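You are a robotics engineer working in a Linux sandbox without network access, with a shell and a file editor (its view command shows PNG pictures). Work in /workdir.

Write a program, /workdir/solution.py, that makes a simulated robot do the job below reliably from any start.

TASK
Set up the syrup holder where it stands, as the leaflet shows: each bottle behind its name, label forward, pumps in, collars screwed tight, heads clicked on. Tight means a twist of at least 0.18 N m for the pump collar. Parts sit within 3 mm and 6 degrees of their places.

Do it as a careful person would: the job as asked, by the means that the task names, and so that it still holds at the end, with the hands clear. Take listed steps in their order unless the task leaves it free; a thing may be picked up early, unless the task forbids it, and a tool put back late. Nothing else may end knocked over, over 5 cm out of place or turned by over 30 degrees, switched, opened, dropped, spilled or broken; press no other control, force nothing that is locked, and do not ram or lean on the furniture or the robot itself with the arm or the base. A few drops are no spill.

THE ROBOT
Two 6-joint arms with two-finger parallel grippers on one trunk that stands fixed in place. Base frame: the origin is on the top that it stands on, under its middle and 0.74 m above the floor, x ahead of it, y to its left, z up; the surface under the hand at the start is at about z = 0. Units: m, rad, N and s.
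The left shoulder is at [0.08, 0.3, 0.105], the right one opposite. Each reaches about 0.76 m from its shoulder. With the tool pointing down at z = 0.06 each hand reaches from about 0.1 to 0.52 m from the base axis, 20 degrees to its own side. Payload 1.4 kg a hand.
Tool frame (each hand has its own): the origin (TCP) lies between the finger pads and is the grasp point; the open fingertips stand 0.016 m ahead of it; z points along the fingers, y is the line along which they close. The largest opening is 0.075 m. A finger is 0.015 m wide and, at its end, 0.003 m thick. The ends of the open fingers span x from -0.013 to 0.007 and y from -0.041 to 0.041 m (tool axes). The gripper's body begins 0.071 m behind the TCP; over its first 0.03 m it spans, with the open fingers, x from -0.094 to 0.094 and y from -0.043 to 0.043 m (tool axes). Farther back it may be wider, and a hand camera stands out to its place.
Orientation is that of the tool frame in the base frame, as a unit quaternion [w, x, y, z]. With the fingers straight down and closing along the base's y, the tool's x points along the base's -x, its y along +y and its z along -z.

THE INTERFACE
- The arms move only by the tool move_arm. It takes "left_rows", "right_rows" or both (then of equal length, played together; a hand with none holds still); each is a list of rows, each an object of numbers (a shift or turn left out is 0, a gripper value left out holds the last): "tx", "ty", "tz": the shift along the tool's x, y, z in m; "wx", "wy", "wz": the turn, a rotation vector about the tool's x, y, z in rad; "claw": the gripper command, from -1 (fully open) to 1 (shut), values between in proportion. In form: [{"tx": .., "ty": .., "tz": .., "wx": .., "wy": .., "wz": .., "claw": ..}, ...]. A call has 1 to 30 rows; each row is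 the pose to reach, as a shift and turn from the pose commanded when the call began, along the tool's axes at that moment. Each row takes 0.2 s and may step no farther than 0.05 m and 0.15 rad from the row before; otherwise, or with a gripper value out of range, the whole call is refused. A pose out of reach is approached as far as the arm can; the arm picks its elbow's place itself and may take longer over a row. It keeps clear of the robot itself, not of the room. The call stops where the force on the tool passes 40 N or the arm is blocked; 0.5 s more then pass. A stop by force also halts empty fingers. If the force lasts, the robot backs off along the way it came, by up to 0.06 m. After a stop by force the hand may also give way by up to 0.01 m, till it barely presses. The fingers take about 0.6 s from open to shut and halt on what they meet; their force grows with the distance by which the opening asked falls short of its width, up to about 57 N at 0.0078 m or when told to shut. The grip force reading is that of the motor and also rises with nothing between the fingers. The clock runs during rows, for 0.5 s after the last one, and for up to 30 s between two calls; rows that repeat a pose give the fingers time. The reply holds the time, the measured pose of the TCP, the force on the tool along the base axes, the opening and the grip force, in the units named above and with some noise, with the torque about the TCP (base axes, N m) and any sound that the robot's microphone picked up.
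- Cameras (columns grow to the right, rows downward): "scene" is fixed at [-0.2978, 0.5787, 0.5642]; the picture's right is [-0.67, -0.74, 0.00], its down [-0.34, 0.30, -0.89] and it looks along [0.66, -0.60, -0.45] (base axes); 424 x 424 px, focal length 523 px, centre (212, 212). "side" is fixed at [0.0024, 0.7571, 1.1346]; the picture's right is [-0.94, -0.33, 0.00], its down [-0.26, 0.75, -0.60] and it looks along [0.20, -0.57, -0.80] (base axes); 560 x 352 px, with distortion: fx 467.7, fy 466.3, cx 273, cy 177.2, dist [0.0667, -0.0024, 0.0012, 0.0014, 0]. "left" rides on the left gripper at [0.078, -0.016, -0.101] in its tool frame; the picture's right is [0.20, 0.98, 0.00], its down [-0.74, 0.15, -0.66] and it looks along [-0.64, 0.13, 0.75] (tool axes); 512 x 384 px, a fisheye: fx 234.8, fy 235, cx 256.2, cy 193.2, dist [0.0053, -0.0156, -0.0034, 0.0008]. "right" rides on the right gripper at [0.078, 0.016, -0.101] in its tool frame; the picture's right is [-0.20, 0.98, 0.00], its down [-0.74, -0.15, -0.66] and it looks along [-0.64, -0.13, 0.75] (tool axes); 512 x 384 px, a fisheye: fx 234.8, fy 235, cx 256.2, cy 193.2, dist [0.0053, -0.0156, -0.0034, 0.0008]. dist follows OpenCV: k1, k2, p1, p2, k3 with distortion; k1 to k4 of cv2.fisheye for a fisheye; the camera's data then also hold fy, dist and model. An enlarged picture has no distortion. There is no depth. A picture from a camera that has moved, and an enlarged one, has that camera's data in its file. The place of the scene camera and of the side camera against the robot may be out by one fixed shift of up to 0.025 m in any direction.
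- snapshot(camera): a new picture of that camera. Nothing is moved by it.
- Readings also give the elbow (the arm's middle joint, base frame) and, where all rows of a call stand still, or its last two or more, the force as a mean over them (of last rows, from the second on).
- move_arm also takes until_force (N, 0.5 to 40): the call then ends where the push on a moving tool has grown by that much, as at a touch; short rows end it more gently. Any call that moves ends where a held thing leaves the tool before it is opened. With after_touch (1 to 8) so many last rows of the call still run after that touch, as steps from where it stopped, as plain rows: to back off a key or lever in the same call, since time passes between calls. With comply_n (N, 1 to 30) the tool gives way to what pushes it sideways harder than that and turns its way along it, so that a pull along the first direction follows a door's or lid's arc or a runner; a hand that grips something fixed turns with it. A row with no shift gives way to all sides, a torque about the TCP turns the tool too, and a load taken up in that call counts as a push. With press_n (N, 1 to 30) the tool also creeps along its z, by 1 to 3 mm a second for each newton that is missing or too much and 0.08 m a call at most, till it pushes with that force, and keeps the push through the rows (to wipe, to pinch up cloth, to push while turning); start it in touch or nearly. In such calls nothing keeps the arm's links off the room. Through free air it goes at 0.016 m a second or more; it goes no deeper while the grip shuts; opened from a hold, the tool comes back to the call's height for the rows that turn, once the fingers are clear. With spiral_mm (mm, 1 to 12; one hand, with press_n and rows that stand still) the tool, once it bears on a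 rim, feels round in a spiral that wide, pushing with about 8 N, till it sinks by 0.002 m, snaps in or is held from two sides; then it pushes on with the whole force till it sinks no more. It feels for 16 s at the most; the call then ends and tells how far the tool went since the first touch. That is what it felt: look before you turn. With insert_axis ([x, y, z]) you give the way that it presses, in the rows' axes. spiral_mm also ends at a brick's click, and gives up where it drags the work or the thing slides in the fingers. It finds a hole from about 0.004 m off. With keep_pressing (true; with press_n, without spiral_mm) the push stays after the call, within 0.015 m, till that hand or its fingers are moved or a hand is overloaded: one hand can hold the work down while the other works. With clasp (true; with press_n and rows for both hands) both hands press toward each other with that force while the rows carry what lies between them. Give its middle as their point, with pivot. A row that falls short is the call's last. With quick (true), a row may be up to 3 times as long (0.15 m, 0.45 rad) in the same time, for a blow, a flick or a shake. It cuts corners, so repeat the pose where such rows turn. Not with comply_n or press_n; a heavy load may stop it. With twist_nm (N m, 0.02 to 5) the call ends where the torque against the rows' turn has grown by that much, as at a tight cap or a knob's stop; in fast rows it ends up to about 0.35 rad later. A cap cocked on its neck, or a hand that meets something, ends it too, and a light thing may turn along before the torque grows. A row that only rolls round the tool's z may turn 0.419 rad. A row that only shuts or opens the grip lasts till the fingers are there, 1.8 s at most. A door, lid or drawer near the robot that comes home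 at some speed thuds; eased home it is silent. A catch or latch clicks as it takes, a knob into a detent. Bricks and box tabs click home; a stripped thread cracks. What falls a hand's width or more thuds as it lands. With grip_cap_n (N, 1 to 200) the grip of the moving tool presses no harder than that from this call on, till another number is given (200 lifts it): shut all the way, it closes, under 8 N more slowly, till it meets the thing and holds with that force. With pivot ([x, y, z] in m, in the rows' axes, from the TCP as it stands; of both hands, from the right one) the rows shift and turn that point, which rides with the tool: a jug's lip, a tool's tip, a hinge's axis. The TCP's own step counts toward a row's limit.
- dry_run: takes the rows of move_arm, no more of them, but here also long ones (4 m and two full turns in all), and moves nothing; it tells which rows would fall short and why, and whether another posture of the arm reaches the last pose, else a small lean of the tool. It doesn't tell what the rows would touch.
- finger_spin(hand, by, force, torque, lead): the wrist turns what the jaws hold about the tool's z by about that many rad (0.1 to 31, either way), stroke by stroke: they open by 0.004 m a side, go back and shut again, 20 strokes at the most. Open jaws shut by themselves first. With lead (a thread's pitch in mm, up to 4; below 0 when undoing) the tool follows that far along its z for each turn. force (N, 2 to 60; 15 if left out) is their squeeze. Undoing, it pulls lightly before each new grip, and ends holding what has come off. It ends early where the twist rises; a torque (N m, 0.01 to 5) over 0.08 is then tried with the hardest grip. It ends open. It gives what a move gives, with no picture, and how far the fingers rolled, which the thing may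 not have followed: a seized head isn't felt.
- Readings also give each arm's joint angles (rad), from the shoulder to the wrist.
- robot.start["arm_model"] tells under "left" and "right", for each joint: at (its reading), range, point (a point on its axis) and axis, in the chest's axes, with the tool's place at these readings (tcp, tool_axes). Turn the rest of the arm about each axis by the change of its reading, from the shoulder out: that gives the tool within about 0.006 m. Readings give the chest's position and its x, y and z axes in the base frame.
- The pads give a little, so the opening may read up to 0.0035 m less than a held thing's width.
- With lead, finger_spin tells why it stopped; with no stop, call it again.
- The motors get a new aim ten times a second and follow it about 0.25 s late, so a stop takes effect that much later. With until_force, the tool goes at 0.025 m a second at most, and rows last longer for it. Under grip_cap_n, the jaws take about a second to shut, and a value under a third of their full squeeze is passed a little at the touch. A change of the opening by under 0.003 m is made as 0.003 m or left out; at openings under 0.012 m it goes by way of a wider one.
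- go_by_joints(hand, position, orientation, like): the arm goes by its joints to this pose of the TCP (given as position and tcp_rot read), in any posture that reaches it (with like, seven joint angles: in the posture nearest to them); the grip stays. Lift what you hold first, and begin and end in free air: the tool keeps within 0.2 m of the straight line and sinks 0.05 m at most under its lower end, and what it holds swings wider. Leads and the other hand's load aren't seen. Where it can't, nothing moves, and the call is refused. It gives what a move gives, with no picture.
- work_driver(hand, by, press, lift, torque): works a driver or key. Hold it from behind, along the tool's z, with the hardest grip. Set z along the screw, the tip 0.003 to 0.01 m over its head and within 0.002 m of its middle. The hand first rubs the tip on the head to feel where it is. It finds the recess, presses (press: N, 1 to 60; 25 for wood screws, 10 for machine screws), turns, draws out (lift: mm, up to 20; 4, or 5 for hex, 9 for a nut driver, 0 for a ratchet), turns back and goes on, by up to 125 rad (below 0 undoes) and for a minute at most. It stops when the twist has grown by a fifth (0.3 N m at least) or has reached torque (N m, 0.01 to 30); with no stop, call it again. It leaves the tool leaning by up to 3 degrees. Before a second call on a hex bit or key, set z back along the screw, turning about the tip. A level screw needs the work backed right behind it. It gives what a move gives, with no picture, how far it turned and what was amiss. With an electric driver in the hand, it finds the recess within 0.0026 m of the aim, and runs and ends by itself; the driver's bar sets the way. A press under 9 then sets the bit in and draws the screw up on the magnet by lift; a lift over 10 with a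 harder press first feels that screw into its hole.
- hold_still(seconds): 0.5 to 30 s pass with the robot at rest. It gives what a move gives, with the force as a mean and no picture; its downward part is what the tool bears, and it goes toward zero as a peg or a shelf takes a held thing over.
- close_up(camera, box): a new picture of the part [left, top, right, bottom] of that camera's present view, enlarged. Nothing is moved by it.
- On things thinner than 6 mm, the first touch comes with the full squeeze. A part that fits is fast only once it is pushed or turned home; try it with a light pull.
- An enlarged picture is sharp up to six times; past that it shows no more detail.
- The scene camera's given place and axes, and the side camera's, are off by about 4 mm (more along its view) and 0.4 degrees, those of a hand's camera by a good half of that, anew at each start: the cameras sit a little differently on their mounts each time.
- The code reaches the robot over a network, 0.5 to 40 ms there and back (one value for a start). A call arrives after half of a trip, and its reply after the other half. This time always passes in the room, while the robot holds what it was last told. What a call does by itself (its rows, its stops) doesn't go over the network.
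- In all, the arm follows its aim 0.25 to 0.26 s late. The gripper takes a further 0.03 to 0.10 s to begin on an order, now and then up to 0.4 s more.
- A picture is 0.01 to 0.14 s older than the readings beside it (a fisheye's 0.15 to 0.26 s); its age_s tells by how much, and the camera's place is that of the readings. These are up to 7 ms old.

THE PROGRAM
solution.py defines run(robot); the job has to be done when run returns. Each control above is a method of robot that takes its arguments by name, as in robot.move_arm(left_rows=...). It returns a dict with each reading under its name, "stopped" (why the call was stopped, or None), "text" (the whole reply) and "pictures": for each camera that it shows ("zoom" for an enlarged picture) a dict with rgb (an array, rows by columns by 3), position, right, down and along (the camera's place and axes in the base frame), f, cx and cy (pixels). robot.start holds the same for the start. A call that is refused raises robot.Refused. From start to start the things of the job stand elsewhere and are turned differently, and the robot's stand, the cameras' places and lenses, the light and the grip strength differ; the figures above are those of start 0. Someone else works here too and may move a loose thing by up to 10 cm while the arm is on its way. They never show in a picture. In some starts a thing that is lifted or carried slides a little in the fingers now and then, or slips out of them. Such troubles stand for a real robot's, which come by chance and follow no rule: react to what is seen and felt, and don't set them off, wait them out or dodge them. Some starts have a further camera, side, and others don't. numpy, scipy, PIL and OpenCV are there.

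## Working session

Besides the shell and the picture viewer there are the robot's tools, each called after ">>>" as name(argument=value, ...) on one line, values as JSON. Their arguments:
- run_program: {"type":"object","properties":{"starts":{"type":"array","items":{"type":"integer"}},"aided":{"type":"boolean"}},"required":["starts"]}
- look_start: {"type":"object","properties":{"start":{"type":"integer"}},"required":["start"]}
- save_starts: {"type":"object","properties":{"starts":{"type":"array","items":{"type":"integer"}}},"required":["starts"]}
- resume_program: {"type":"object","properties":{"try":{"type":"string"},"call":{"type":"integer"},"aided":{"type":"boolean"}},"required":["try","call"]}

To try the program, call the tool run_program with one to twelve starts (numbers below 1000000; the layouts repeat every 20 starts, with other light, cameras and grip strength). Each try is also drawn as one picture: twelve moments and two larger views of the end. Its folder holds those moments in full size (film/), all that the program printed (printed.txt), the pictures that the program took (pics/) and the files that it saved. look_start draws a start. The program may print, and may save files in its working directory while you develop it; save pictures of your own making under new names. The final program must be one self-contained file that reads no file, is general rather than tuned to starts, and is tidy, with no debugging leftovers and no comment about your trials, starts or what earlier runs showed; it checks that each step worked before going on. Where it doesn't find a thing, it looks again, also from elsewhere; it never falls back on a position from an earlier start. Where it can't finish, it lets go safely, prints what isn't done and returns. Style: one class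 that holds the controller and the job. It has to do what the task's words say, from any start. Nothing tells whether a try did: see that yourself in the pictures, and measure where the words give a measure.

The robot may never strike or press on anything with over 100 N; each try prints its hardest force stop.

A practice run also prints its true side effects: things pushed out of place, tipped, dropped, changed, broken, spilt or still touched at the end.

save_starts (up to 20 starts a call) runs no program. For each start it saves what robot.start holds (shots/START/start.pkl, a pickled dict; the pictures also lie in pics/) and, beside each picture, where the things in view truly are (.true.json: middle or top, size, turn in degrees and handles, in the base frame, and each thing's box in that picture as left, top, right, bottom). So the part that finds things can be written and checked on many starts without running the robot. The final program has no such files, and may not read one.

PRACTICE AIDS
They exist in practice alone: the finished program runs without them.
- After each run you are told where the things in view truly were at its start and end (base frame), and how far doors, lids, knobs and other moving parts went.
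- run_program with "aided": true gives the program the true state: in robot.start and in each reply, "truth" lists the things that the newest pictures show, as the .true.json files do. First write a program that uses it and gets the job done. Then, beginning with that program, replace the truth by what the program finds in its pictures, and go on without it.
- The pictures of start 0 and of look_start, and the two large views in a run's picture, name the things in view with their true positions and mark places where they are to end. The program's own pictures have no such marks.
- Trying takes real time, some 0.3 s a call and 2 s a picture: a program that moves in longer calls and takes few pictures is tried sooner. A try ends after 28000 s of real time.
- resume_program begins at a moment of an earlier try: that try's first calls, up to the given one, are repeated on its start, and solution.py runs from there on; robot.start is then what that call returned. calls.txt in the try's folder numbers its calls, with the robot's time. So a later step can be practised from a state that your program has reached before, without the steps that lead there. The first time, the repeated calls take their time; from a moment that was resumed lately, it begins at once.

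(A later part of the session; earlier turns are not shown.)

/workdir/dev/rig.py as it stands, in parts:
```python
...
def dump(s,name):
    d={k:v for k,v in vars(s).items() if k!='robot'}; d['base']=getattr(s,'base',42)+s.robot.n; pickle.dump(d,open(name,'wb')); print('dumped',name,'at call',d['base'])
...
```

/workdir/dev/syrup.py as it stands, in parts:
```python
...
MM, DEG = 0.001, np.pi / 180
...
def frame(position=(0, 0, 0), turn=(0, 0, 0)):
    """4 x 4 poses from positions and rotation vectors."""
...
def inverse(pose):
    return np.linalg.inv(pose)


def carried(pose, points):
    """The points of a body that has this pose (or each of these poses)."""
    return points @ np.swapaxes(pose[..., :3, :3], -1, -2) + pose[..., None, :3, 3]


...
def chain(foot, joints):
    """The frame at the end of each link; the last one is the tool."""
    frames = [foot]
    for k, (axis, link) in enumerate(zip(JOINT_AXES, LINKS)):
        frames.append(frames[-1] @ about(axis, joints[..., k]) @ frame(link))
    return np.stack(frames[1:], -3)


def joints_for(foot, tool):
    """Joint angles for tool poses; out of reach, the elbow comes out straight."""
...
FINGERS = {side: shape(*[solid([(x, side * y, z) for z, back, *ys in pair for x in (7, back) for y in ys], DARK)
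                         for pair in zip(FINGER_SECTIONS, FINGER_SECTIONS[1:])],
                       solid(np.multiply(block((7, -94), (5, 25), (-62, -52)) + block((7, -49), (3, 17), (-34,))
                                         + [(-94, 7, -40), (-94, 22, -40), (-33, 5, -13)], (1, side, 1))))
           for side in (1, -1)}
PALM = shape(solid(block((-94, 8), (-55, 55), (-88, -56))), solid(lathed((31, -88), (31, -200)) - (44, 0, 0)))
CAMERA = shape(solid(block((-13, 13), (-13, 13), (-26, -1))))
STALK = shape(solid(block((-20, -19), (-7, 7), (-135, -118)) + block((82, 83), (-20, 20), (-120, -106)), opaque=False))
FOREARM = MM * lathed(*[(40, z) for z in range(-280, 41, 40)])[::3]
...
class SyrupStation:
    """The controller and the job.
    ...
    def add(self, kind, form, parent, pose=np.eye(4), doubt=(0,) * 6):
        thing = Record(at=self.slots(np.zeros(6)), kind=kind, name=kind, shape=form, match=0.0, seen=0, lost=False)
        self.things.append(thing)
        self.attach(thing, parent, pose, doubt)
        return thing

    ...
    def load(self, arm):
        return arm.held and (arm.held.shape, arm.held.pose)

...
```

```bash
cd /workdir/dev; cat full.py; cat tr.sh; cat tt.py; cat ed.py; cat q5.py; ls /workdir/runs | tail -15
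```

```text
from rig import *
import contextlib
def brief(truth): return '; '.join('%s %d %d %d y%d t%d'%(t['name'].replace('syrup ','').replace('pump ','').replace(' bottle','')[:4],*np.round(np.array(t['centre'])/MM),t['yaw'],t['tilt']) for t in truth or [] if 'tilt' in t and any(k in t['name'] for k in('bottle','pump','holder','board')))
class Full(Dev):
    loud=True; base=0; notes=()
    def attempt(s,step,*place):
        print('#### %s y=%d call %d t=%.0f'%(step.__name__,place[0].y/MM if place else 0,s.robot.n,s.reply['t']),flush=True)
        dump(s,'s%03d.pkl'%s.robot.n)
        out=super().attempt(step,*place)
        if s.robot.truth: print('  truth',brief(s.robot.truth)); print('  err',errors(s,s.robot.truth))
        if step.__name__=='tighten': print('  tight',out,round(place[0].turned/DEG),fmt(place[0].collar.pose))
        if not out: s.notes+=('GAVE UP %s'%step.__name__,)
        return out
    def free_hands(s):
        print('  RECOVER call',s.robot.n); dump(s,'r%03d.pkl'%s.robot.n)
        if s.robot.truth: print('  truth',brief(s.robot.truth))
        if not s.troubles: s.notes+=('%d:disturbed'%s.robot.n,)
        super().free_hands()
    def look(s,*a,**k):
        d=s.disturbed; v=super().look(*a,**k)
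        if s.disturbed and not d: print('  DISTURBED',s.robot.n)
        return v
    def take(s,plan):
        thing=plan.thing; s.focus=[thing]; t=plan.goal@plan.grasp; u=thing.world@plan.grasp
        print('  take',thing.name,fmt(thing.world),plan.arm.hand,*['%d/%d'%(np.degrees(np.arctan2(t[1,2],t[0,2])),round(np.degrees(np.arccos(-t[2,2])))) for t in (u,t)],'to',fmt(plan.goal))
        super().take(plan)
    def press(s,arm,force):
        super().press(arm,force); print('  press',s.robot.n,force,np.round(s.reply[arm.hand+'_contact_force']))
    def sight(s,*a,**k):
        o=super().sight(*a,**k); print('  off',(o/MM).round(1)); return o
    def screw(s,arm,collar,angle,*a):
        o=super().screw(arm,collar,angle,*a); print('  screw %d torque %.2f'%(angle/DEG,s.reply[arm.hand+'_torque'][2])); return o
def go(robot,prep=None):
    r=Tap(robot); verdict='end'; s=None
    def say(text):
        print(text); s.notes+=('%d:%s'%(r.n,text.replace('Trouble: ','')[:70]),)
        if text.startswith('Trouble'): traceback.print_exc(limit=-5,file=sys.stdout)
    syrup.print=say
    with open('trace.txt','w') as f, contextlib.redirect_stdout(f):
        s=Full(r) if prep is None else prep(r)
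        try: s.work()
        except Exception as x: traceback.print_exc(file=f); verdict='CRASH %r'%x
        dump(s,'end.pkl'); r.save()
    print(verdict,'calls',r.n,'min %.0f'%((time.time()-r.t0)/60),*s.notes[:12])
#!/bin/bash
# tr.sh run first last [width]: trace lines between two call numbers
awk -v a=$2 -v b=$3 '{ if ($1=="move"||$1=="look"||$1=="press"||$1=="!") n=$2; if (n>=a && n<=b && $1!="dumped" && $1!="File" && $1!="truth" && $1!="Traceback" && $0!~/^    /) print }' /workdir/runs/$1/trace.txt | sed 's/\. /.0 /g; s/  */ /g' | cut -c1-${4:-140}
from rig import *
import re
# tt.py run first last name : trace looks with the true pose of the highest thing of that name
run='/workdir/runs/'+sys.argv[1]; a,b=int(sys.argv[2]),int(sys.argv[3]); st,log=pickle.load(open(run+'/log.pkl','rb'))
for l in open(run+'/trace.txt'):
    w=l.split()
    if w and w[0]=='look' and a<=int(w[1])<=b:
        T=[t for t in log[int(w[1])-1][2].get('truth',[]) if sys.argv[4]==t['name'] and 'centre' in t]
        t=max(T,key=lambda t:t['centre'][2]) if T else None
        print(l.strip()[5:120],'| true',t and (np.round(np.array(t['centre'])/MM).astype(int).tolist(),t['yaw'],t['tilt']))
class Ed:
    def __init__(s,f='/workdir/dev/syrup.py'): s.f=f; s.s=open(f).read()
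    def rep(s,a,b,all=False):
        assert s.s.count(a)>=1,('missing',a)
        assert all or s.s.count(a)==1,('many',a)
        s.s=s.s.replace(a,b)
    def span(s,a,b,new):
        i=s.s.index(a); j=s.s.index(b,i+1) if b else len(s.s); s.s=s.s[:i]+new+s.s[j:]
    def method(s,name,new):
        import re
        i=s.s.index('    def '+name+'('); m=re.compile(r'^(    def |    # ---|def )',re.M).search(s.s,i+5)
        j=m.start() if m else len(s.s); s.s=s.s[:i]+(new.strip('\n')+'\n\n' if new.strip() else '')+s.s[j:]
    def save(s): open(s.f,'w').write(s.s); compile(s.s,s.f,'exec')
import glob,re,sys
for run in sorted(glob.glob('/workdir/runs/'+sys.argv[1])):
    L=open(run+'/trace.txt').read().split('\n'); on=False; out=''; last=''; w=''
    for i,l in enumerate(L):
        if l.startswith('####'):
            if out: print(run[-3:],out[:420])
            on='put_head' in l; out=l.split()[2] if on else ''
        if not on: continue
        if l.startswith('  take'): out+=' '+' '.join(l.split(') ')[1].split()[:3:2]); hand=l.split(') ')[1][0]
        if l.startswith('  look') and l.split()[2]!=hand:
            m=re.search(r'hea (\d+):([\d.]+)',l); w='w%d'%(int(m[1])*float(m[2])) if m else 'w0'
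        if l.startswith('  press'):
            f=l.split()[2]; last=f
        if 'snap' in l: out+=' SNAP'
        if l.startswith('  off'):
            v=l.split('[')[1].strip(']').split()
            if last not in('','0'): out+=(' | %s (%s) '%(w,','.join(prev)) if last=='6' else ' ')+'%sN(%s)'%(last,','.join(v))
            prev=v; last=''
    if out: print(run[-3:],out[:420])
027_start108
027_start109
027_start112
027_start113
028_start105
029_start120
029_start122
029_start123
029_start124
029_start125
029_start128
029_start129
029_start133
029_start134
029_start139
```

```bash
cd /workdir/dev; cat rig.py; cat dry.py; cat pv.py
```

```text
"""Dev harness: logs every call, keeps pictures for offline replay."""
import sys, pickle, time, copy, os, traceback
sys.path.insert(0,'/workdir/dev')
import numpy as np
np.set_printoptions(precision=4,suppress=True,linewidth=190)
import syrup
from syrup import *
class Tap:
    def __init__(s,robot):
        s._r=robot; s.start=robot.start; s.Refused=robot.Refused; s.log=[]; s.n=0; s.t0=time.time(); s.busy=0; s.truth=robot.start.get('truth')
    def __getattr__(s,name):
        if name.startswith('_'): raise AttributeError(name)
        def call(**k):
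            t=time.time(); r=getattr(s._r,name)(**k); s.n+=1; s.busy+=time.time()-t
            s.log.append((name,k,{a:({c:{x:y for x,y in p.items() if x!='rgb'} for c,p in b.items()} if a=='pictures' else b) for a,b in r.items()}))
            if 'truth' in r: s.truth=r['truth']
            extra=[l for l in r['text'].split('\n') if l.strip() and not l.startswith(('t:','left_','right_','chest','left joints','right joints','truth','taken','head pan')) and 'times; it' not in l and 'stops so far' not in l]
            if extra or r['stopped']: print('   !',s.n,name,r['stopped'],extra)
            return r
        return call
    def save(s):
        pickle.dump(({a:b for a,b in s.start.items()},s.log),open('log.pkl','wb')); print('calls',s.n,'real time %.0f, in calls %.0f'%(time.time()-s.t0,s.busy))
class Replay:
    class Refused(Exception): pass
    def __init__(s,run):
        import glob, cv2
        s.start,s.log=pickle.load(open(run+'/log.pkl','rb')); s.n=0; s.truth=s.start.get('truth')
        s.files=sorted((f for f in glob.glob(run+'/pics/*.png') if not os.path.basename(f).startswith('000')),key=lambda f:int(os.path.basename(f).split('_')[0]))
        s.k=len(s.files)-sum(len(l[2]['pictures']) for l in s.log); s.files=s.files[s.k:]; s.k=0
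    def __getattr__(s,name):
        if name.startswith('_'): raise AttributeError(name)
        def call(**k):
            nm,_,r=s.log[s.n]; s.n+=1
            assert nm==name,(s.n,nm,name)
            r=dict(r); r['pictures']={c:dict(p) for c,p in r['pictures'].items()}
            for p in r['pictures'].values():
                p['rgb']=cv2.imread(s.files[s.k])[:,:,::-1].copy(); s.k+=1
            if 'truth' in r: s.truth=r['truth']
            return r
        return call
def rgb(view,gain=1.3): return np.clip(255*((np.exp(view.image)-20).clip(0)/255*gain)**0.75,0,255).astype(np.uint8)
def shown(view,sc=1.5):
    im=cv2.resize(rgb(view),None,fx=sc,fy=sc,interpolation=cv2.INTER_CUBIC)
    for f,mm in getattr(view,'fits',[]):
        for u,m in zip(f,mm):
            cv2.circle(im,tuple(np.int32(((u+.5)*sc-.5)*8)),7,(0,255,0) if m else (255,0,0),-1,cv2.LINE_AA,3)
    return im
def tile(ims,cols,out='/workdir/pics/m.png'):
    h=max(i.shape[0] for i in ims);w=max(i.shape[1] for i in ims);rows=-(-len(ims)//cols)
    W=np.zeros((rows*h,cols*w,3),np.uint8)
    for i,im in enumerate(ims): W[i//cols*h:i//cols*h+im.shape[0],i%cols*w:i%cols*w+im.shape[1]]=im
    cv2.imwrite(out,W[:,:,::-1])
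def fmt(T): return '(%.1f %.1f %.1f | %.1f %.1f %.1f)'%(*T[:3,3]/MM,np.degrees(np.arcsin(T[0,2])),np.degrees(np.arcsin(T[1,2])),np.degrees(np.arctan2(T[1,0],T[0,0])))
def true_things(truth_list):
    out=[]
    for t in truth_list:
        n=t['name']
        if 'centre' not in t or 'yaw' not in t: continue
        c=np.array(t['centre']); yaw=(t['yaw']+90)*DEG
        if 'bottle' in n: out.append((n.split()[0],frame(c-.065*Z,yaw*Z)))
        elif 'collar' in n: out.append(('collar',frame(c-.009*Z)))
        elif 'pump head' in n: out.append(('head',frame(c-.011*Z,yaw*Z)@frame((.0155,0,0))))
        elif n=='syrup pump': out.append(('pump',frame(c+.04*Z)))
        elif 'holder' in n: out.append(('holder',frame(c-.017*Z,yaw*Z)))
        elif 'drying board' in n: out.append(('board',frame((c[0],c[1],.008),yaw*Z)))
    return out
def errors(s,truth,kinds=None):
    """estimate minus truth, relative to the holder"""
    T=true_things(truth); H=[p for n,p in T if n=='holder']
    if not H: return 'no holder in truth'
    out=[]
    for t in s.things:
        c=[p for n,p in T if n==t.name]
        if not c or t is s.holder or (kinds and t.kind not in kinds): continue
        w=H[0]@inverse(s.holder.world)@t.world; p=min(c,key=lambda p:np.linalg.norm(p[:3,3]-w[:3,3])); d=between(p,w)
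        out.append('%s%s(%.0f %.0f%s)'%(t.name[:3],'LOST' if t.lost else '',d[0]/MM,d[1]/MM,'' if t.kind in('collar','pump') else ' %.0f°'%(d[5]/DEG)))
    return ' '.join(out)
class Dev(SyrupStation):
    loud=False; keep=False; focus=()
    def move(s,arm,*a,**k):
        r=s.robot
        if isinstance(r,Replay):
            while True:
                kw=r.log[r.n][1]; rep=r.move_arm()
                if 'play' in kw: arm.play=kw['play']
                s.note(rep)
                if 'play' in kw: return not rep['stopped']
        w0=arm.world; ok=super().move(arm,*a,**k); r.log[-1][1]['play']=arm.play
        if s.loud:
            d=between(np.array(a[0][-1]),arm.world); m=between(w0,np.array(a[0][-1])); h=arm.hand
            print('  move',r.n,h[0],'by',(m[:3]/MM).round(1),'%.0f°'%(np.linalg.norm(m[3:])/DEG),'off',(d[:3]/MM).round(1),(d[3:]/DEG).round(1),'F',np.round(s.reply[h+'_contact_force']),'w %.1f'%(arm.width/MM))
        return ok
    def fit(s,view,*a,**k):
        view.found=None; g=super().fit(view,*a,**k)
        if view.found is not None: view.fits=getattr(view,'fits',[])+[(view.found.at,view.matched&g)]
        return g
    def look(s,arm,target=None,radius=.06):
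        t=time.time(); v=super().look(arm,target,radius)
        if s.loud: print('  look',s.robot.n,arm.hand[0],'W' if target is None else 'Z','ok' if v.good else 'BAD',' '.join('%s %d:%.2f'%(x.name[:3],x.seen,x.match) for x in s.things if x.seen>=15 and (x in s.focus or x.match<.45)),*['held'+fmt(a.held.world) for a in s.arms.values() if a.held])
        if s.keep:
            import cv2; cv2.imwrite('v%03d.jpg'%s.robot.n,shown(v,1.3)[:,:,::-1])
        return v
def picfile(run,n):
    """picture taken by call n (1-based) of a logged run"""
    r=Replay(run); return r.files[sum(len(l[2]['pictures']) for l in r.log[:n-1])]

def dump(s,name):
    d={k:v for k,v in vars(s).items() if k!='robot'}; d['base']=getattr(s,'base',42)+s.robot.n; pickle.dump(d,open(name,'wb')); print('dumped',name,'at call',d['base'])
def undump(robot,path,cls=None):
    s=(cls or Dev).__new__(cls or Dev); vars(s).update(pickle.load(open(path,'rb'))); s.robot=robot
    for t in s.things:
        t.shape={'bottle':LABELLED_BOTTLE if t.kind=='bottle' and len(t.shape.edges)>len(BOTTLE.edges) else BOTTLE,'pump':PUMP,'collar':COLLAR,'head':HEAD,'holder':HOLDER}.get(t.kind,t.shape)
    return s
def tru(s,*names):
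    return '; '.join('%s %s yaw %s tilt %s'%(t['name'][:12],t['centre'],t['yaw'],t['tilt']) for t in s.robot.truth if any(n in t['name'] for n in names))
"""Kinematic dry run of the job's planning on a layout: perfect arms, perfect sight."""
from rig import *
import json,glob
class Dry(SyrupStation):
    def __init__(s,n):
        st=pickle.load(open('/workdir/shots/%d/start.pkl'%n,'rb')); super().__init__(Record(start=st,n=0)); s.out=[]
        T=[]
        for f in glob.glob('/workdir/shots/%d/pics/*.true.json'%n):
            j=json.load(open(f)); j=j if isinstance(j,list) else next(v for v in j.values() if isinstance(v,list))
            for x in true_things(j):
                if not any(x[0]==y[0] and np.allclose(x[1],y[1],atol=2e-3) for y in T): T.append(x)
        g=lambda k:[p for m,p in T if m==k]
        s.board.pose=g('board')[0]; B=inverse(s.board.pose); s.holder.pose=B@g('holder')[0]
        for b in s.bottles: b.pose=B@g(b.name)[0]; b.faces[0]=1
        for c,p in zip(s.collars,g('collar')): c.pose=B@p
        for c,p in zip(s.heads,g('head')): c.pose=B@p
        s.missing=(3-len(g('collar')),3-len(g('head')))
        for t in s.things: t.lost=False
        s.names=np.eye(3); s.troubles=0; s.update(); s.least=1; s.reply={'stopped':None}; s.moves=0
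    def move(s,arm,poses,claw=None,speed=.15,**k):
        poses=np.array(poses); sl=s.reaches(arm,poses).min(); s.moves+=1
        if sl<0.02: s.out.append('SLACK%.2f'%sl)
        arm.joints=joints_for(arm.foot,poses[-1]); arm.read=poses[-1]
        if claw is not None: arm.width=claw
        s.update(); return True
    def grip(s,arm,width,**k):
        arm.width=width or 2*GRIPS[s.target.kind].radius-1*MM; s.update()
    def look(s,arm,target=None,radius=0):
        for t in s.things: t.seen,t.match=99,.9
        return Record(good=True)
    def take(s,plan):
        thing=plan.thing; s.target=thing; t=plan.goal@plan.grasp
        s.out.append('%s:%s%d/%d'%(thing.name[:3],plan.arm.hand[0],np.degrees(np.arctan2(t[1,2],t[0,2])),round(np.degrees(np.arccos(-t[2,2]))))); super().take(plan)
    def survey(s): pass
    def click(s,arm,place,seat): s.move(arm,[s.holding_at(arm,raised(seat(),-.012))]); return True
    def sweep(s,c):
        k=super().sweep(c); s.target=c; s.out.append('T%s%d'%(k.arm.hand[0],10*len(k.grasps)-10)); return k
    def screw(s,arm,collar,angle,sink,speed):
        super().screw(arm,collar,angle,sink,speed); return speed>.1 or angle<5*DEG
    def attempt(s,step,*place): step(*place); return True
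    def press(s,arm,f): pass
if __name__=='__main__':
    for n in eval(sys.argv[1]):
        s=Dry(n); t=time.time()
        try: s.work()
        except RuntimeError as x: s.out.append('FAIL '+str(x)); dump(s,'/tmp/f%d.pkl'%n)
        print(n,s.missing if any(s.missing) else '','%.0fs'%(time.time()-t),*s.out,flush=True)
from rig import *
import glob
# usage: pv.py run n n n ... ; shows pictures of these calls
ims=[]
for spec in sys.argv[2:]:
    run,ns=spec.split(':'); run=glob.glob('/workdir/runs/'+run)[0]; r=Replay(run); cum=np.cumsum([0]+[len(l[2]['pictures']) for l in r.log])
    for n in eval(ns+','):
        im=cv2.imread(r.files[cum[n-1]])[:,:,::-1]; k=360/max(im.shape[:2]); im=cv2.resize(im,None,fx=k,fy=k,interpolation=cv2.INTER_AREA)
        im=np.clip(255*(im/255*1.2)**.8,0,255).astype(np.uint8); cv2.putText(im,'%s:%d'%(run[-3:],n),(3,14),0,.5,(255,0,0),1); ims.append(im)
tile(ims,int(sys.argv[1]))
```

```bash
cd /workdir/dev; python q5.py "029*" | cut -c1-330; grep -h "  tight" /workdir/runs/029*/trace.txt | cut -c1-60; ./tr.sh 029_start125 450 470; echo; ./tr.sh 029_start128 612 632
```

```text
120 y=75 left -10/33 | w42 (0.,0.1,5.8) 6N(-0.,-0.,-3.3) SNAP 19N(-0.2,-0.2,-12.4)
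120 y=0 right 29/40 | w0 (0.9,0.1,4.1) 6N(0.1,0.,-3.3) SNAP 19N(-0.1,0.1,-12.1)
120 y=-75 right -8/42 | w29 (-1.,0.7,3.9) 6N(-0.4,-0.1,-3.4) SNAP 19N(-0.4,-0.1,-12.)
122 y=75 right 25/40 | w15 (0.8,0.4,3.) 6N(0.6,0.2,-3.3) SNAP 19N(0.5,0.4,-12.2)
122 y=0 right -4/42 | w23 (0.4,1.3,6.3) 6N(-0.,-0.1,-2.9) SNAP 19N(-0.2,-0.,-11.8)
122 y=-75 right -21/2 left -27/33 | w20 (-0.,1.1,5.) 6N(0.3,-0.1,-3.1) SNAP 19N(0.2,-0.1,-12.1)
123 y=75 right 19/40 | w47 (0.3,0.7,1.5) 6N(0.2,0.2,-3.3) SNAP 19N(-0.,0.1,-12.4)
123 y=0 right 19/33 | w29 (-0.3,0.1,5.1) 6N(0.2,0.,-3.1) SNAP 19N(-0.2,0.,-11.8)
123 y=-75 right -12/36 | w33 (-1.1,0.1,3.8) 6N(-0.1,0.,-3.3) SNAP 19N(-0.1,0.,-11.9)
124 y=75 right 20/40 | w20 (0.3,0.,5.1) 6N(0.7,0.3,-5.9) SNAP 19N(1.2,0.5,-12.7)
124 y=0 right 19/33 | w38 (0.4,0.2,4.9) 6N(0.,-0.1,-2.9) SNAP 19N(-0.2,0.2,-11.9)
124 y=-75 right 9/47 | w22 (-0.9,0.8,3.2) 6N(-0.7,0.3,-3.9) SNAP 19N(1.3,-0.7,-11.8)
125 y=75 right 18/40 | w38 (-1.3,-0.3,5.2) 6N(-0.1,0.1,-3.5) SNAP 19N(-0.3,0.3,-12.3)
125 y=0 right -15/49 | w19 (0.3,-1.4,6.) 6N(-1.,-0.1,-3.4) SNAP 19N(-1.4,-0.4,-11.9) right -18/42 right 1/42 | w18 (-0.3,0.6,10.4) 6N(-0.7,0.4,10.2) | w17 (-0.6,0.4,10.) 6N(-0.8,0.7,10.) | w15 (-0.8,0.6,9.9) 6N(-1.1,0.4,9.9) | w15 (-0.4,0.3,10.) 6N(-0.4,0.,10.1) | w15 (0.1,1.6,6.3) 6N(-2.7,-1.3,3.9) | w12 (-0.3,-0.4,5.8) 6N(-0.4
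125 y=-75 right -4/49 | w31 (-0.1,-0.3,2.4) 6N(1.1,-0.3,-0.5) | w19 (-0.3,-0.2,4.8) 6N(0.2,0.,-3.8) SNAP 19N(0.1,-0.,-12.2)
128 y=75 right 17/40 | w22 (-0.5,-0.5,2.1) 6N(-0.2,-0.1,-3.1) SNAP 19N(0.4,0.2,-12.3)
128 y=0 right 27/26 | w35 (0.4,-1.3,5.5) 6N(1.3,3.6,0.9) | w35 (-0.5,0.1,4.9) 6N(0.,-0.,-3.5) SNAP 19N(-0.4,0.,-12.1)
128 y=-75 right -9/30 | w35 (-0.5,0.3,4.) 6N(-0.1,-0.4,-3.4) SNAP 19N(-0.2,-0.2,-12.)
129 y=0 right 51/15 right 8/26 left -31/33 | w38 (0.2,0.8,3.6) 6N(0.1,-0.4,-3.1) SNAP 19N(-0.,-0.4,-11.9)
129 y=-75 right 45/42 | w46 (1.2,-0.2,5.1) 6N(0.2,0.,-3.3) SNAP 19N(4.3,0.4,-11.8)
133 y=75 right 28/33 | w39 (0.2,-0.1,5.2) 6N(0.3,-0.,-3.5) SNAP 19N(0.1,-0.6,-12.2)
133 y=0 right 17/33 | w33 (0.6,-0.6,4.5) 6N(-0.1,-0.1,-2.6) SNAP 19N(0.2,-0.4,-12.5)
133 y=-75 right -10/30 | w31 (-0.4,-0.1,2.3) 6N(0.1,-0.2,-3.5) SNAP 19N(-0.,-0.2,-12.2)
134 y=75 right 29/33 | w50 (0.3,-0.5,5.8) 6N(0.3,-0.1,-2.9) SNAP 19N(0.7,0.2,-12.3)
134 y=0 right -8/30 | w0 (-0.5,0.1,4.6) 6N(1.2,0.6,-5.5) SNAP 19N(0.3,-0.2,-12.2) right -33/5 left -30/33 | w36 (-0.1,-0.4,10.2) 6N(-0.8,-0.1,10.9) | w36 (0.2,-0.6,10.3) 6N(0.,-0.8,10.6) | w34 (0.,-0.6,10.3) 6N(-0.1,-1.,10.5) | w10 (-1.,0.5,10.2) 6N(13.6,-10.6,13.5) | w9 (-1.2,-0.6,10.5) 6N(9.7,-11.3,12.4) | w36 (-0.9,-0.7,11.3)
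134 y=-75 left -28/33 | w9 (-0.8,-0.8,4.3) 6N(0.7,-3.4,0.7) | w8 (-0.2,0.2,2.6) 6N(-0.4,-2.9,1.) | w9 (-0.2,0.5,4.5) 6N(0.2,-0.,-3.3) SNAP 19N(0.1,1.4,-11.3)
139 y=75 right 18/40 | w33 (-0.4,0.8,2.6) 6N(-0.1,0.1,-5.2) SNAP 19N(-0.3,0.1,-12.2)
139 y=0 right 18/33 | w0 (0.4,-1.,4.7) 6N(-0.2,-0.1,-3.) SNAP 19N(-0.1,0.,-12.)
139 y=-75 right -8/30 | w18 (-0.1,-0.5,4.5) 6N(0.,-0.5,-3.3) SNAP 19N(-0.2,-0.3,-11.7)
  tight True 741 (0.3 0.3 118.9 | 1.5 0.2 0.0)
  tight True 730 (0.2 0.4 118.6 | 2.9 0.9 0.0)
  tight True 735 (0.3 0.1 119.1 | 2.2 1.7 -0.1)
  tight True 728 (0.0 0.8 118.2 | 1.1 1.6 -0.0)
  tight True 740 (0.2 0.9 119.4 | 1.4 1.0 -0.0)
  tight True 741 (1.1 1.1 118.8 | 3.1 0.6 -0.0)
  tight True 728 (-0.4 0.6 118.4 | -0.2 2.2 0.0)
  tight True 728 (0.4 0.2 119.5 | -0.1 -0.7 -0.0)
  tight True 730 (0.3 0.1 119.2 | 1.5 0.6 -0.0)
  tight True 733 (-0.9 0.5 118.8 | 0.4 1.7 -0.0)
  tight True 734 (0.5 0.7 118.6 | 1.8 -0.0 -0.0)
  tight True 735 (0.3 0.5 119.0 | 2.4 1.0 -0.0)
  tight True 730 (0.2 0.4 118.3 | -0.3 2.8 -0.0)
  tight True 734 (0.7 0.1 119.1 | 0.2 -1.1 0.0)
  tight True 732 (-0.4 0.5 119.7 | 2.0 1.0 -0.0)
  tight True 731 (0.4 0.4 118.6 | -0.1 2.4 0.0)
  tight True 735 (0.0 0.1 118.8 | 0.3 2.0 -0.0)
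  tight True 729 (0.0 0.5 119.5 | 1.6 0.1 0.0)
  tight True 728 (0.1 0.3 118.2 | 0.6 3.0 -0.0)
  tight True 730 (0.7 -0.2 118.0 | 2.3 -0.6 0.0)
  tight True 733 (-0.7 0.4 118.1 | -0.2 2.0 0.0)
  tight True 734 (0.0 0.4 118.7 | 0.4 2.2 -0.0)
  tight True 731 (0.4 0.7 119.1 | 1.4 0.1 -0.0)
  tight True 730 (-0.9 0.2 118.7 | 0.2 3.0 0.0)
  tight True 733 (-0.2 0.4 118.6 | -0.3 2.4 -0.0)
  tight True 735 (0.6 0.0 118.6 | 2.8 0.3 -0.0)
  tight True 733 (-0.4 0.7 118.3 | 1.3 2.2 -0.0)
  tight True 735 (-0.4 0.4 118.7 | 0.6 1.9 -0.0)
  tight True 743 (0.5 0.4 118.5 | 2.7 1.2 -0.0)
 move 450 l by [-11.9 13.7 35.7] 0° off [ 1.4 -1.5 1.0 ] [ 0.0 -0.1 -0.1] F [-0.0 -0.0 -1.] w 52.3
 look 451 l Z ok col 50:1.00
 err boa(-1 -0 -1°) pum(0 -0) pum(1 -1) pum(0 1) van(0 0 -0°) car(0 0 -0°) min(-0 0 -1°) col(1 -0) col(-0 -0) col(0 0) hea(-3 -1 -1°) hea(-2
#### tighten y=75 call 451 t=683
 move 452 l by [ -9.4 -20.0 2.0 ] 60° off [-1.0 0.6 -1.2] [ 0.0 -0.2 -0.3] F [-1.0 2.0 -2.] w 49.3
 ! 453 move_arm None ['right hand out of reach, approached as far as the arm can: row 12 (row 12: the arm would meet the other arm; short by
 move 453 r by [-239.2 -28.6 -10.5] 43° off [108.5 25.2 24.8] [-0.0 8.2 19.0 ] F [-2.0 -2.0 -2.] w 74.9
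 look 454 l Z ok col 51:0.96
 ! 455 move_arm None ['left hand out of reach, approached as far as the arm can: row 1 (row 1: the arm would meet the other arm; short by 0.
 move 455 l by [ 11.5 1.0 -21.3] 0° off [-12.5 -1.7 21.3] [-0.0 -0.2 -0.5] F [ 0.0 2.0 -0.] w 49.3
 look 456 l Z ok col 51:1.00
 ! 457 move_arm None ['left hand out of reach, approached as far as the arm can: row 1 (row 1: the arm would meet the other arm; short by 0.
 move 457 l by [ 12.1 1.1 -21.6] 0° off [-12.0 -1.1 21.6] [-0.0 -0.3 -0.3] F [ 1.0 1.0 -0.] w 49.3
 look 458 l Z ok col 51:0.98
 ! 459 move_arm None ['left hand out of reach, approached as far as the arm can: row 1 (row 1: the arm would meet the other arm; short by 0.
 move 459 l by [ 12.1 1.1 -21.6] 0° off [-12.1 -1.1 21.6] [-0.0 -0.2 -0.3] F [-1.0 2.0 -1.] w 49.3
 look 460 l Z ok col 50:0.98
 ! 461 move_arm None ['left hand out of reach, approached as far as the arm can: row 1 (row 1: the arm would meet the other arm; short by 0.
 move 461 l by [ 12.1 1.1 -21.7] 0° off [-12.1 -1.1 21.7] [-0.0 -0.2 -0.3] F [-1.0 0.0 -0.] w 49.3
 look 462 l Z ok col 50:0.98
 ! 463 move_arm None ['left hand out of reach, approached as far as the arm can: row 1 (row 1: the arm would meet the other arm; short by 0.
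 move 463 l by [ 12.1 1.1 -21.7] 0° off [-12.1 -1.1 21.7] [-0.0 -0.2 -0.3] F [-0.0 1.0 -1.] w 49.3
 look 464 l Z ok col 50:1.00
 ! 465 move_arm None ['left hand out of reach, approached as far as the arm can: row 1 (row 1: the arm would meet the other arm; short by 0.
 move 465 l by [ 12.1 1.2 -21.8] 0° off [-12.1 -1.2 21.8] [-0.1 -0.2 -0.2] F [ 0.0 1.0 -1.] w 49.3
 look 466 l Z ok col 50:0.98
 ! 467 move_arm None ['left hand out of reach, approached as far as the arm can: row 1 (row 1: the arm would meet the other arm; short by 0.
 move 467 l by [ 12.2 1.2 -21.8] 0° off [-12.2 -1.3 21.9] [-0.1 -0.2 -0.2] F [-0.0 1.0 -1.] w 49.3
 look 468 l Z ok col 50:0.98
Trouble: the fingers do not get round the collar.
RuntimeError: the fingers do not get round the collar
 RECOVER call 468
 move 469 l by [-43.9 156.6 51.2] 51° off [ 0.2 -0.4 1.1] [ 0.1 -0.4 0.1] F [-1.0 -2.0 0.] w 75.0
 look 470 l W ok col 46:0.89

 move 612 l by [-16.6 15.7 32.9] 0° off [-0.8 -2.3 -2.5] [ 0.0 0.3 -0.6] F [ 1.0 1.0 -1.] w 52.3
 look 613 l Z ok col 50:1.00
 err boa(-0 0 -0°) pum(-0 0) pum(-1 2) pum(0 0) van(1 0 -1°) car(-0 0 0°) min(-1 0 -1°) col(1 0) col(0 0) col(-0 -0) hea(-1 -0 -1°) hea(-1 1
#### tighten y=75 call 613 t=913
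 move 614 l by [ 0.1 -22.6 6.4] 56° off [1.1 2.2 1.9] [ 0.0 -0.1 0.4] F [-0.0 3.0 -1.] w 49.1
 ! 615 move_arm None ['right hand out of reach, approached as far as the arm can: row 6 (row 6: the arm would meet the other arm; short by 0
 move 615 r by [-145.1 -35.6 -25.7] 48° off [72.1 41.3 43.5] [-4.4 4.4 29.9] F [5.0 1.0 5.] w 74.9
 look 616 l Z ok col 51:0.98
 ! 617 move_arm None ['left hand out of reach, approached as far as the arm can: row 1 (row 1: the arm would meet the other arm; short by 0.
 move 617 l by [ 10.0 -0.5 -23.8] 1° off [-11.1 -0.4 24.0 ] [-0.0 -0.4 0.3] F [-1.0 2.0 -2.] w 49.1
 look 618 l Z ok col 51:1.00
 ! 619 move_arm None ['left hand out of reach, approached as far as the arm can: row 1 (row 1: the arm would meet the other arm; short by 0.
 move 619 l by [ 10.5 -0.3 -24.0 ] 1° off [-10.5 0.3 24.0 ] [-0.0 -0.4 0.4] F [-0.0 2.0 -2.] w 49.1
 look 620 l Z ok col 51:1.00
 ! 621 move_arm None ['left hand out of reach, approached as far as the arm can: row 1 (row 1: the arm would meet the other arm; short by 0.
 move 621 l by [ 10.3 -0.4 -24.0 ] 1° off [-10.3 0.4 24.0 ] [-0.1 -0.4 0.5] F [-0.0 2.0 -0.] w 49.1
 look 622 l Z ok col 50:1.00
 ! 623 move_arm None ['left hand out of reach, approached as far as the arm can: row 1 (row 1: the arm would meet the other arm; short by 0.
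 move 623 l by [ 10.3 -0.4 -24.1] 1° off [-10.3 0.3 24.2] [-0.1 -0.4 0.5] F [-0.0 2.0 -2.] w 49.1
 look 624 l Z ok col 50:1.00
 ! 625 move_arm None ['left hand out of reach, approached as far as the arm can: row 2 (row 2: the arm would meet the other arm; short by 0.
 move 625 l by [ 10.3 -0.4 -24.2] 1° off [-8.4 0.0 20.8] [-0.1 -0.4 0.7] F [-2.0 1.0 0.] w 49.1
 look 626 l Z ok col 50:1.00
 ! 627 move_arm None ['left hand out of reach, approached as far as the arm can: row 2 (row 2: the arm would meet the other arm; short by 0.
 move 627 l by [ 9.3 0.1 -20.6] 1° off [-9.0 0.4 17.9] [ 0.1 -0.3 0.6] F [-1.0 -1.0 1.] w 49.1
 look 628 l Z ok col 50:1.00
 ! 629 move_arm None ['left hand out of reach, approached as far as the arm can: row 1 (row 1: the arm would meet the other arm; short by 0.
 move 629 l by [ 8.9 0.3 -18.0 ] 1° off [-8.9 -0.2 18.0 ] [ 0.0 -0.3 0.5] F [-0.0 -1.0 2.] w 49.1
 look 630 l Z ok col 50:1.00
Trouble: the fingers do not get round the collar.
RuntimeError: the fingers do not get round the collar
 RECOVER call 630
 move 631 l by [-50.4 162.0 44.1] 54° off [ 0.9 -0.5 -0.2] [ 0.2 0.1 -0.1] F [-0.0 -1.0 1.] w 74.9
 look 632 l W ok col 29:0.97
```

```bash
cd /workdir/dev; grep -h "out of reach" /workdir/runs/029_start125/trace.txt | head -3; for r in /workdir/runs/029*; do echo $r; grep "   !" $r/trace.txt | grep -v "snap" | sed 's/.*! \([0-9]*\) move_arm \(.*\)/\1 \2/' | cut -c1-170 | awk '{k=$0; sub(/^[0-9]* /,"",k); k=substr(k,1,60); if (k!=p) print; p=k}' | head -8; done
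```

```text
   ! 140 move_arm None ['right hand out of reach, approached as far as the arm can: row 4 (row 4: the arm would meet the other arm; short by 0.009 m and 0.017 rad)']
   ! 453 move_arm None ['right hand out of reach, approached as far as the arm can: row 12 (row 12: the arm would meet the other arm; short by 0.023 m and 0.07 rad)']
   ! 455 move_arm None ['left hand out of reach, approached as far as the arm can: row 1 (row 1: the arm would meet the other arm; short by 0.006 m and 0.0 rad)']
/workdir/runs/029_start120
352 stopped in row 25 (left hand): the torque grew by the amount asked; the commanded pose is now the measured one ['stopped in row 25 (left hand): the torque grew by the
353 stopped in row 4 (left hand): the torque grew by the amount asked; the commanded pose is now the measured one ['stopped in row 4 (left hand): the torque grew by the a
438 stopped in row 8 (left hand): the torque grew by the amount asked; the commanded pose is now the measured one ['stopped in row 8 (left hand): the torque grew by the a
439 stopped in row 3 (left hand): the torque grew by the amount asked; the commanded pose is now the measured one ['stopped in row 3 (left hand): the torque grew by the a
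552 stopped in row 9 (left hand): the torque grew by the amount asked; the commanded pose is now the measured one ['stopped in row 9 (left hand): the torque grew by the a
553 stopped in row 4 (left hand): the torque grew by the amount asked; the commanded pose is now the measured one ['stopped in row 4 (left hand): the torque grew by the a
/workdir/runs/029_start122
327 stopped in row 7 (right hand): the torque grew by the amount asked; the commanded pose is now the measured one ['stopped in row 7 (right hand): the torque grew by the
328 stopped in row 4 (right hand): the torque grew by the amount asked; the commanded pose is now the measured one ['stopped in row 4 (right hand): the torque grew by the
415 stopped in row 25 (left hand): the torque grew by the amount asked; the commanded pose is now the measured one ['stopped in row 25 (left hand): the torque grew by the
416 stopped in row 4 (left hand): the torque grew by the amount asked; the commanded pose is now the measured one ['stopped in row 4 (left hand): the torque grew by the a
497 stopped in row 25 (left hand): the torque grew by the amount asked; the commanded pose is now the measured one ['stopped in row 25 (left hand): the torque grew by the
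498 stopped in row 4 (left hand): the torque grew by the amount asked; the commanded pose is now the measured one ['stopped in row 4 (left hand): the torque grew by the a
640 None ['right hand out of reach, approached as far as the arm can: row 5 (row 5: joint 4 at its end (1 is at the shoulder); short by 0.028 m and 0.052 rad)']
/workdir/runs/029_start123
339 stopped in row 7 (right hand): the torque grew by the amount asked; the commanded pose is now the measured one ['stopped in row 7 (right hand): the torque grew by the
340 stopped in row 3 (right hand): the torque grew by the amount asked; the commanded pose is now the measured one ['stopped in row 3 (right hand): the torque grew by the
452 stopped in row 6 (left hand): the torque grew by the amount asked; the commanded pose is now the measured one ['stopped in row 6 (left hand): the torque grew by the a
453 stopped in row 4 (left hand): the torque grew by the amount asked; the commanded pose is now the measured one ['stopped in row 4 (left hand): the torque grew by the a
538 stopped in row 7 (left hand): the torque grew by the amount asked; the commanded pose is now the measured one ['stopped in row 7 (left hand): the torque grew by the a
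539 stopped in row 4 (left hand): the torque grew by the amount asked; the commanded pose is now the measured one ['stopped in row 4 (left hand): the torque grew by the a
/workdir/runs/029_start124
338 stopped in row 21 (right hand): the torque grew by the amount asked; the commanded pose is now the measured one ['stopped in row 21 (right hand): the torque grew by t
339 stopped in row 4 (right hand): the torque grew by the amount asked; the commanded pose is now the measured one ['stopped in row 4 (right hand): the torque grew by the
404 None ['right hand out of reach, approached as far as the arm can: row 3 (row 3: the arm would meet the other arm; short by 0.004 m and 0.017 rad)']
454 stopped in row 9 (left hand): the torque grew by the amount asked; the commanded pose is now the measured one ['stopped in row 9 (left hand): the torque grew by the a
455 stopped in row 4 (left hand): the torque grew by the amount asked; the commanded pose is now the measured one ['stopped in row 4 (left hand): the torque grew by the a
540 stopped in row 23 (left hand): the torque grew by the amount asked; the commanded pose is now the measured one ['stopped in row 23 (left hand): the torque grew by the
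541 stopped in row 4 (left hand): the torque grew by the amount asked; the commanded pose is now the measured one ['stopped in row 4 (left hand): the torque grew by the a
/workdir/runs/029_start125
140 None ['right hand out of reach, approached as far as the arm can: row 4 (row 4: the arm would meet the other arm; short by 0.009 m and 0.017 rad)']
324 stopped in row 8 (right hand): the torque grew by the amount asked; the commanded pose is now the measured one ['stopped in row 8 (right hand): the torque grew by the
325 stopped in row 4 (right hand): the torque grew by the amount asked; the commanded pose is now the measured one ['stopped in row 4 (right hand): the torque grew by the
410 stopped in row 9 (left hand): the torque grew by the amount asked; the commanded pose is now the measured one ['stopped in row 9 (left hand): the torque grew by the a
411 stopped in row 4 (left hand): the torque grew by the amount asked; the commanded pose is now the measured one ['stopped in row 4 (left hand): the torque grew by the a
453 None ['right hand out of reach, approached as far as the arm can: row 12 (row 12: the arm would meet the other arm; short by 0.023 m and 0.07 rad)']
455 None ['left hand out of reach, approached as far as the arm can: row 1 (row 1: the arm would meet the other arm; short by 0.006 m and 0.0 rad)']
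553 stopped in row 21 (left hand): the torque grew by the amount asked; the commanded pose is now the measured one ['stopped in row 21 (left hand): the torque grew by the
/workdir/runs/029_start128
54 stopped in row 6 (left hand): the held thing left the tool; the commanded pose is now the measured one ['stopped in row 6 (left hand): the held thing left the tool; th
213 None ["left hand out of reach, approached as far as the arm can: row 1 (row 1: the arm can't take that pose from this posture; short by 0.0 m and 0.07 rad)"]
438 stopped in row 8 (right hand): the torque grew by the amount asked; the commanded pose is now the measured one ['stopped in row 8 (right hand): the torque grew by the
439 stopped in row 4 (right hand): the torque grew by the amount asked; the commanded pose is now the measured one ['stopped in row 4 (right hand): the torque grew by the
555 stopped in row 9 (right hand): the torque grew by the amount asked; the commanded pose is now the measured one ['stopped in row 9 (right hand): the torque grew by the
556 stopped in row 4 (right hand): the torque grew by the amount asked; the commanded pose is now the measured one ['stopped in row 4 (right hand): the torque grew by the
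615 None ['right hand out of reach, approached as far as the arm can: row 6 (row 6: the arm would meet the other arm; short by 0.003 m and 0.017 rad)']
617 None ['left hand out of reach, approached as far as the arm can: row 1 (row 1: the arm would meet the other arm; short by 0.006 m and 0.0 rad)']
/workdir/runs/029_start129
385 stopped in row 7 (right hand): the torque grew by the amount asked; the commanded pose is now the measured one ['stopped in row 7 (right hand): the torque grew by the
386 stopped in row 4 (right hand): the torque grew by the amount asked; the commanded pose is now the measured one ['stopped in row 4 (right hand): the torque grew by the
474 stopped in row 7 (left hand): the torque grew by the amount asked; the commanded pose is now the measured one ['stopped in row 7 (left hand): the torque grew by the a
475 stopped in row 4 (left hand): the torque grew by the amount asked; the commanded pose is now the measured one ['stopped in row 4 (left hand): the torque grew by the a
/workdir/runs/029_start133
475 stopped in row 21 (right hand): the torque grew by the amount asked; the commanded pose is now the measured one ['stopped in row 21 (right hand): the torque grew by t
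476 stopped in row 3 (right hand): the torque grew by the amount asked; the commanded pose is now the measured one ['stopped in row 3 (right hand): the torque grew by the
590 stopped in row 22 (right hand): the torque grew by the amount asked; the commanded pose is now the measured one ['stopped in row 22 (right hand): the torque grew by t
591 stopped in row 4 (right hand): the torque grew by the amount asked; the commanded pose is now the measured one ['stopped in row 4 (right hand): the torque grew by the
724 stopped in row 8 (left hand): the torque grew by the amount asked; the commanded pose is now the measured one ['stopped in row 8 (left hand): the torque grew by the a
725 stopped in row 3 (left hand): the torque grew by the amount asked; the commanded pose is now the measured one ['stopped in row 3 (left hand): the torque grew by the a
842 None ['left hand out of reach, approached as far as the arm can: row 6 (row 6: joint 4 at its end (1 is at the shoulder); short by 0.014 m and 0.017 rad)']
/workdir/runs/029_start134
318 stopped in row 20 (right hand): the torque grew by the amount asked; the commanded pose is now the measured one ['stopped in row 20 (right hand): the torque grew by t
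319 stopped in row 4 (right hand): the torque grew by the amount asked; the commanded pose is now the measured one ['stopped in row 4 (right hand): the torque grew by the
404 stopped in row 21 (right hand): the torque grew by the amount asked; the commanded pose is now the measured one ['stopped in row 21 (right hand): the torque grew by t
405 stopped in row 4 (right hand): the torque grew by the amount asked; the commanded pose is now the measured one ['stopped in row 4 (right hand): the torque grew by the
504 stopped in row 23 (left hand): the torque grew by the amount asked; the commanded pose is now the measured one ['stopped in row 23 (left hand): the torque grew by the
505 stopped in row 4 (left hand): the torque grew by the amount asked; the commanded pose is now the measured one ['stopped in row 4 (left hand): the torque grew by the a
985 stopped in row 6 (left hand): the force on the tool passed its limit at 40 N (the readings are from after the stop); the commanded pose is now the measured one ['stop
/workdir/runs/029_start139
338 stopped in row 22 (right hand): the torque grew by the amount asked; the commanded pose is now the measured one ['stopped in row 22 (right hand): the torque grew by t
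339 stopped in row 4 (right hand): the torque grew by the amount asked; the commanded pose is now the measured one ['stopped in row 4 (right hand): the torque grew by the
430 stopped in row 22 (right hand): the torque grew by the amount asked; the commanded pose is now the measured one ['stopped in row 22 (right hand): the torque grew by t
431 stopped in row 4 (right hand): the torque grew by the amount asked; the commanded pose is now the measured one ['stopped in row 4 (right hand): the torque grew by the
510 stopped in row 26 (left hand): the torque grew by the amount asked; the commanded pose is now the measured one ['stopped in row 26 (left hand): the torque grew by the
511 stopped in row 4 (left hand): the torque grew by the amount asked; the commanded pose is now the measured one ['stopped in row 4 (left hand): the torque grew by the a
```

```bash
cd /workdir/dev; export OMP_NUM_THREADS=1 OPENBLAS_NUM_THREADS=1; grep -h "would meet\|out of reach" /workdir/runs/*/trace.txt /workdir/runs/*/printed.txt 2>/dev/null | sed 's/.*(row [0-9]*: //; s/; short.*//' | sort | uniq -c | sort -rn | head; cat > q8.py <<'E'
from rig import *
import glob
def segd(p,q,r,s):
    t=np.linspace(0,1,41)[:,None]; a=p+(q-p)*t; b=r+(s-r)*t
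    d=np.linalg.norm(a[:,None]-b[None],axis=2); i=np.unravel_index(d.argmin(),d.shape); return d.min(),i
ev=[];ok=[]
for run in sorted(glob.glob('/workdir/runs/0[12]*')):
    if not os.path.exists(run+'/log.pkl'): continue
    try: st,log=pickle.load(open(run+'/log.pkl','rb'))
    except Exception as x: continue
    if 'arm_model' not in st or 'left' not in st.get('pictures',{}): continue
    try: s=SyrupStation(Record(start=st))
    except Exception as x: continue
    prev=False
    for n,(nm,k,r) in enumerate(log):
        if nm!='move_arm': continue
        hit='meet the other' in r['text']
        J={}
        for h,a in s.arms.items():
            w,*xyz=r[h+'_tcp_rot']; J[h]=frame(r[h+'_position'],Rotation.from_quat([*xyz,w]).as_rotvec())
        rec=(run[-12:],n+1,J,{h:(a.foot,a.camera.pose,r[h+'_gripper_width']) for h,a in s.arms.items()},list(k)[0][0])
        if hit and not prev: ev.append(rec)
        elif not hit: ok.append(rec)
        prev=hit
pickle.dump((ev,ok),open('/tmp/meet.pkl','wb')); print(len(ev),len(ok))
E
python q8.py
```

```text
    115 joint 4, 6 at its end (1 is at the shoulder)
     35 the arm would meet the robot's body
     27 the arm would meet the other arm
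     27 joint 4 at its end (1 is at the shoulder)
      6 the arm can't take that pose from this posture
      1 dict_keys(['stopped', 'text', 't', 'left_position', 'left_tcp_rot', 'left_contact_force', 'left_torque', 'left_gripper_width', 'left_grip_force', 'left_joint angles', 'left_elbow', 'right_position', 'right_tcp_rot', 'right_contact_force', 'right_torque', 'right_gripper_width', 'right_grip_force', 'right_joint angles', 'right_elbow', 'right hand out of reach, approached as far as the arm can', "right joints allow a turn about the tool's z of", 'chest position', 'chest axes', 'truth', 'pictures']) dict_keys([])
      1 dict_keys(['stopped', 'text', 't', 'left_position', 'left_tcp_rot', 'left_contact_force', 'left_torque', 'left_gripper_width', 'left_grip_force', 'left_joint angles', 'left_elbow', 'right_position', 'right_tcp_rot', 'right_contact_force', 'right_torque', 'right_gripper_width', 'right_grip_force', 'right_joint angles', 'right_elbow', 'right hand out of reach, approached as far as the arm can', "left joints allow a turn about the tool's z of", "right joints allow a turn about the tool's z of", 'chest position', 'chest axes', 'truth', 'pictures']) dict_keys([])
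5 9067
```

```bash
cd /workdir/dev; export OMP_NUM_THREADS=1 OPENBLAS_NUM_THREADS=1; cat > q9.py <<'E'
from rig import *
ev,ok=pickle.load(open('/tmp/meet.pkl','rb'))
def parts(T,foot,cam,w):
    F=chain(foot,joints_for(foot,T))
    P={'cam':carried(T@cam,CAMERA.skin),'palm':carried(T,PALM.skin),'stalk':carried(T,STALK.skin),
       'fing':np.vstack([carried(T@frame(sd*w/2*Y),FINGERS[sd].skin) for sd in (1,-1)]),'fore':carried(F[2],FOREARM)}
    return P
def near(rec):
    J,A=rec[2],rec[3]; L,R=[parts(J[h],*A[h]) for h in ('left','right')]
    out=[]
    for a in L:
        t=cKDTree(L[a])
        for b in R:
            d,i=t.query(R[b]); k=d.argmin(); out.append((round(d[k]/MM),a,b,tuple(np.round(carried(inverse(J['left']),L[a][i[k]][None])[0]/MM).astype(int)),tuple(np.round(carried(inverse(J['right']),R[b][k][None])[0]/MM).astype(int))))
    return sorted(out)
for e in ev: print(e[0],e[1],e[4],*['%d %s-%s %s %s'%(d,a,b,[int(x) for x in p],[int(x) for x in q]) for d,a,b,p,q in near(e)[:2]])
D=[(np.linalg.norm(r[2]['left'][:3,3]-r[2]['right'][:3,3]),i) for i,r in enumerate(ok)]
res=[]
for d,i in sorted(D)[:2500:3]: res.append((near(ok[i])[0],ok[i][0],ok[i][1]))
res.sort()
seen=set()
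for (d,a,b,p,q),run,n in res:
    if (run,a,b) in seen: continue
    seen.add((run,a,b)); print('ok',run,n,d,a,b,[int(x) for x in p],[int(x) for x in q])
    if len(seen)>18: break
E
python q9.py
```

```text
029_start124 404 r 36 palm-fing [-94, -55, -88] [-63, 51, -26] 53 fing-fing [-94, -50, -62] [-45, 43, -18]
029_start125 140 r 68 palm-palm [-81, -55, -88] [-94, 55, -72] 77 fing-palm [-94, -47, -62] [-94, 55, -56]
029_start125 453 r 46 palm-fing [-68, -55, -88] [-74, 54, -31] 63 fing-fing [-31, -50, -56] [-14, 42, 5]
029_start125 908 r 34 palm-fing [-94, -55, -88] [-5, 37, 16] 45 fore-fing [-135, -8, -187] [-81, 60, -42]
029_start128 615 r 58 palm-fing [-30, -55, -56] [-5, 40, 16] 63 fing-fing [-31, -50, -56] [-5, 40, 16]
ok 029_start125 194 30 fing fing [-94, -60, -40] [-94, 29, -40]
ok 029_start134 985 37 fing fing [-94, -35, -40] [-44, 57, -37]
ok 027_start112 190 40 palm palm [-94, 0, -56] [-94, 55, -56]
ok 027_start109 73 41 palm fing [-94, 55, -88] [-94, 44, -40]
ok 027_start105 162 43 fing palm [-94, -59, -40] [-94, 55, -56]
ok 029_start133 70 43 fing palm [-82, -44, -35] [8, 55, -88]
ok 029_start134 372 43 fing palm [-5, 38, 16] [-94, -55, -56]
ok 027_start112 151 44 fing palm [-94, -44, -40] [-94, 55, -56]
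ok 027_start101 368 44 fing palm [-94, 45, -40] [-94, 55, -61]
ok 029_start123 198 45 fing fing [-94, -59, -40] [-94, 14, -40]
ok 029_start139 211 46 fing fing [-94, -59, -40] [-94, 14, -40]
ok 027_start109 614 46 fing palm [-94, -59, -40] [-94, 55, -56]
ok 029_start120 643 46 palm fing [-43, -55, -88] [-94, 36, -40]
ok 029_start134 944 47 palm fing [-94, -55, -56] [-63, 51, -27]
ok 029_start133 504 48 fing fing [-94, -25, -40] [-94, 59, -40]
ok 029_start124 240 48 palm palm [-94, 0, -56] [-94, 55, -56]
ok 027_start113 75 50 fing palm [-94, -44, -40] [-81, 55, -88]
ok 029_start122 59 50 palm fing [-94, -55, -56] [-94, 44, -40]
ok 029_start123 163 50 palm fing [-9, -55, -77] [-94, 59, -40]
```

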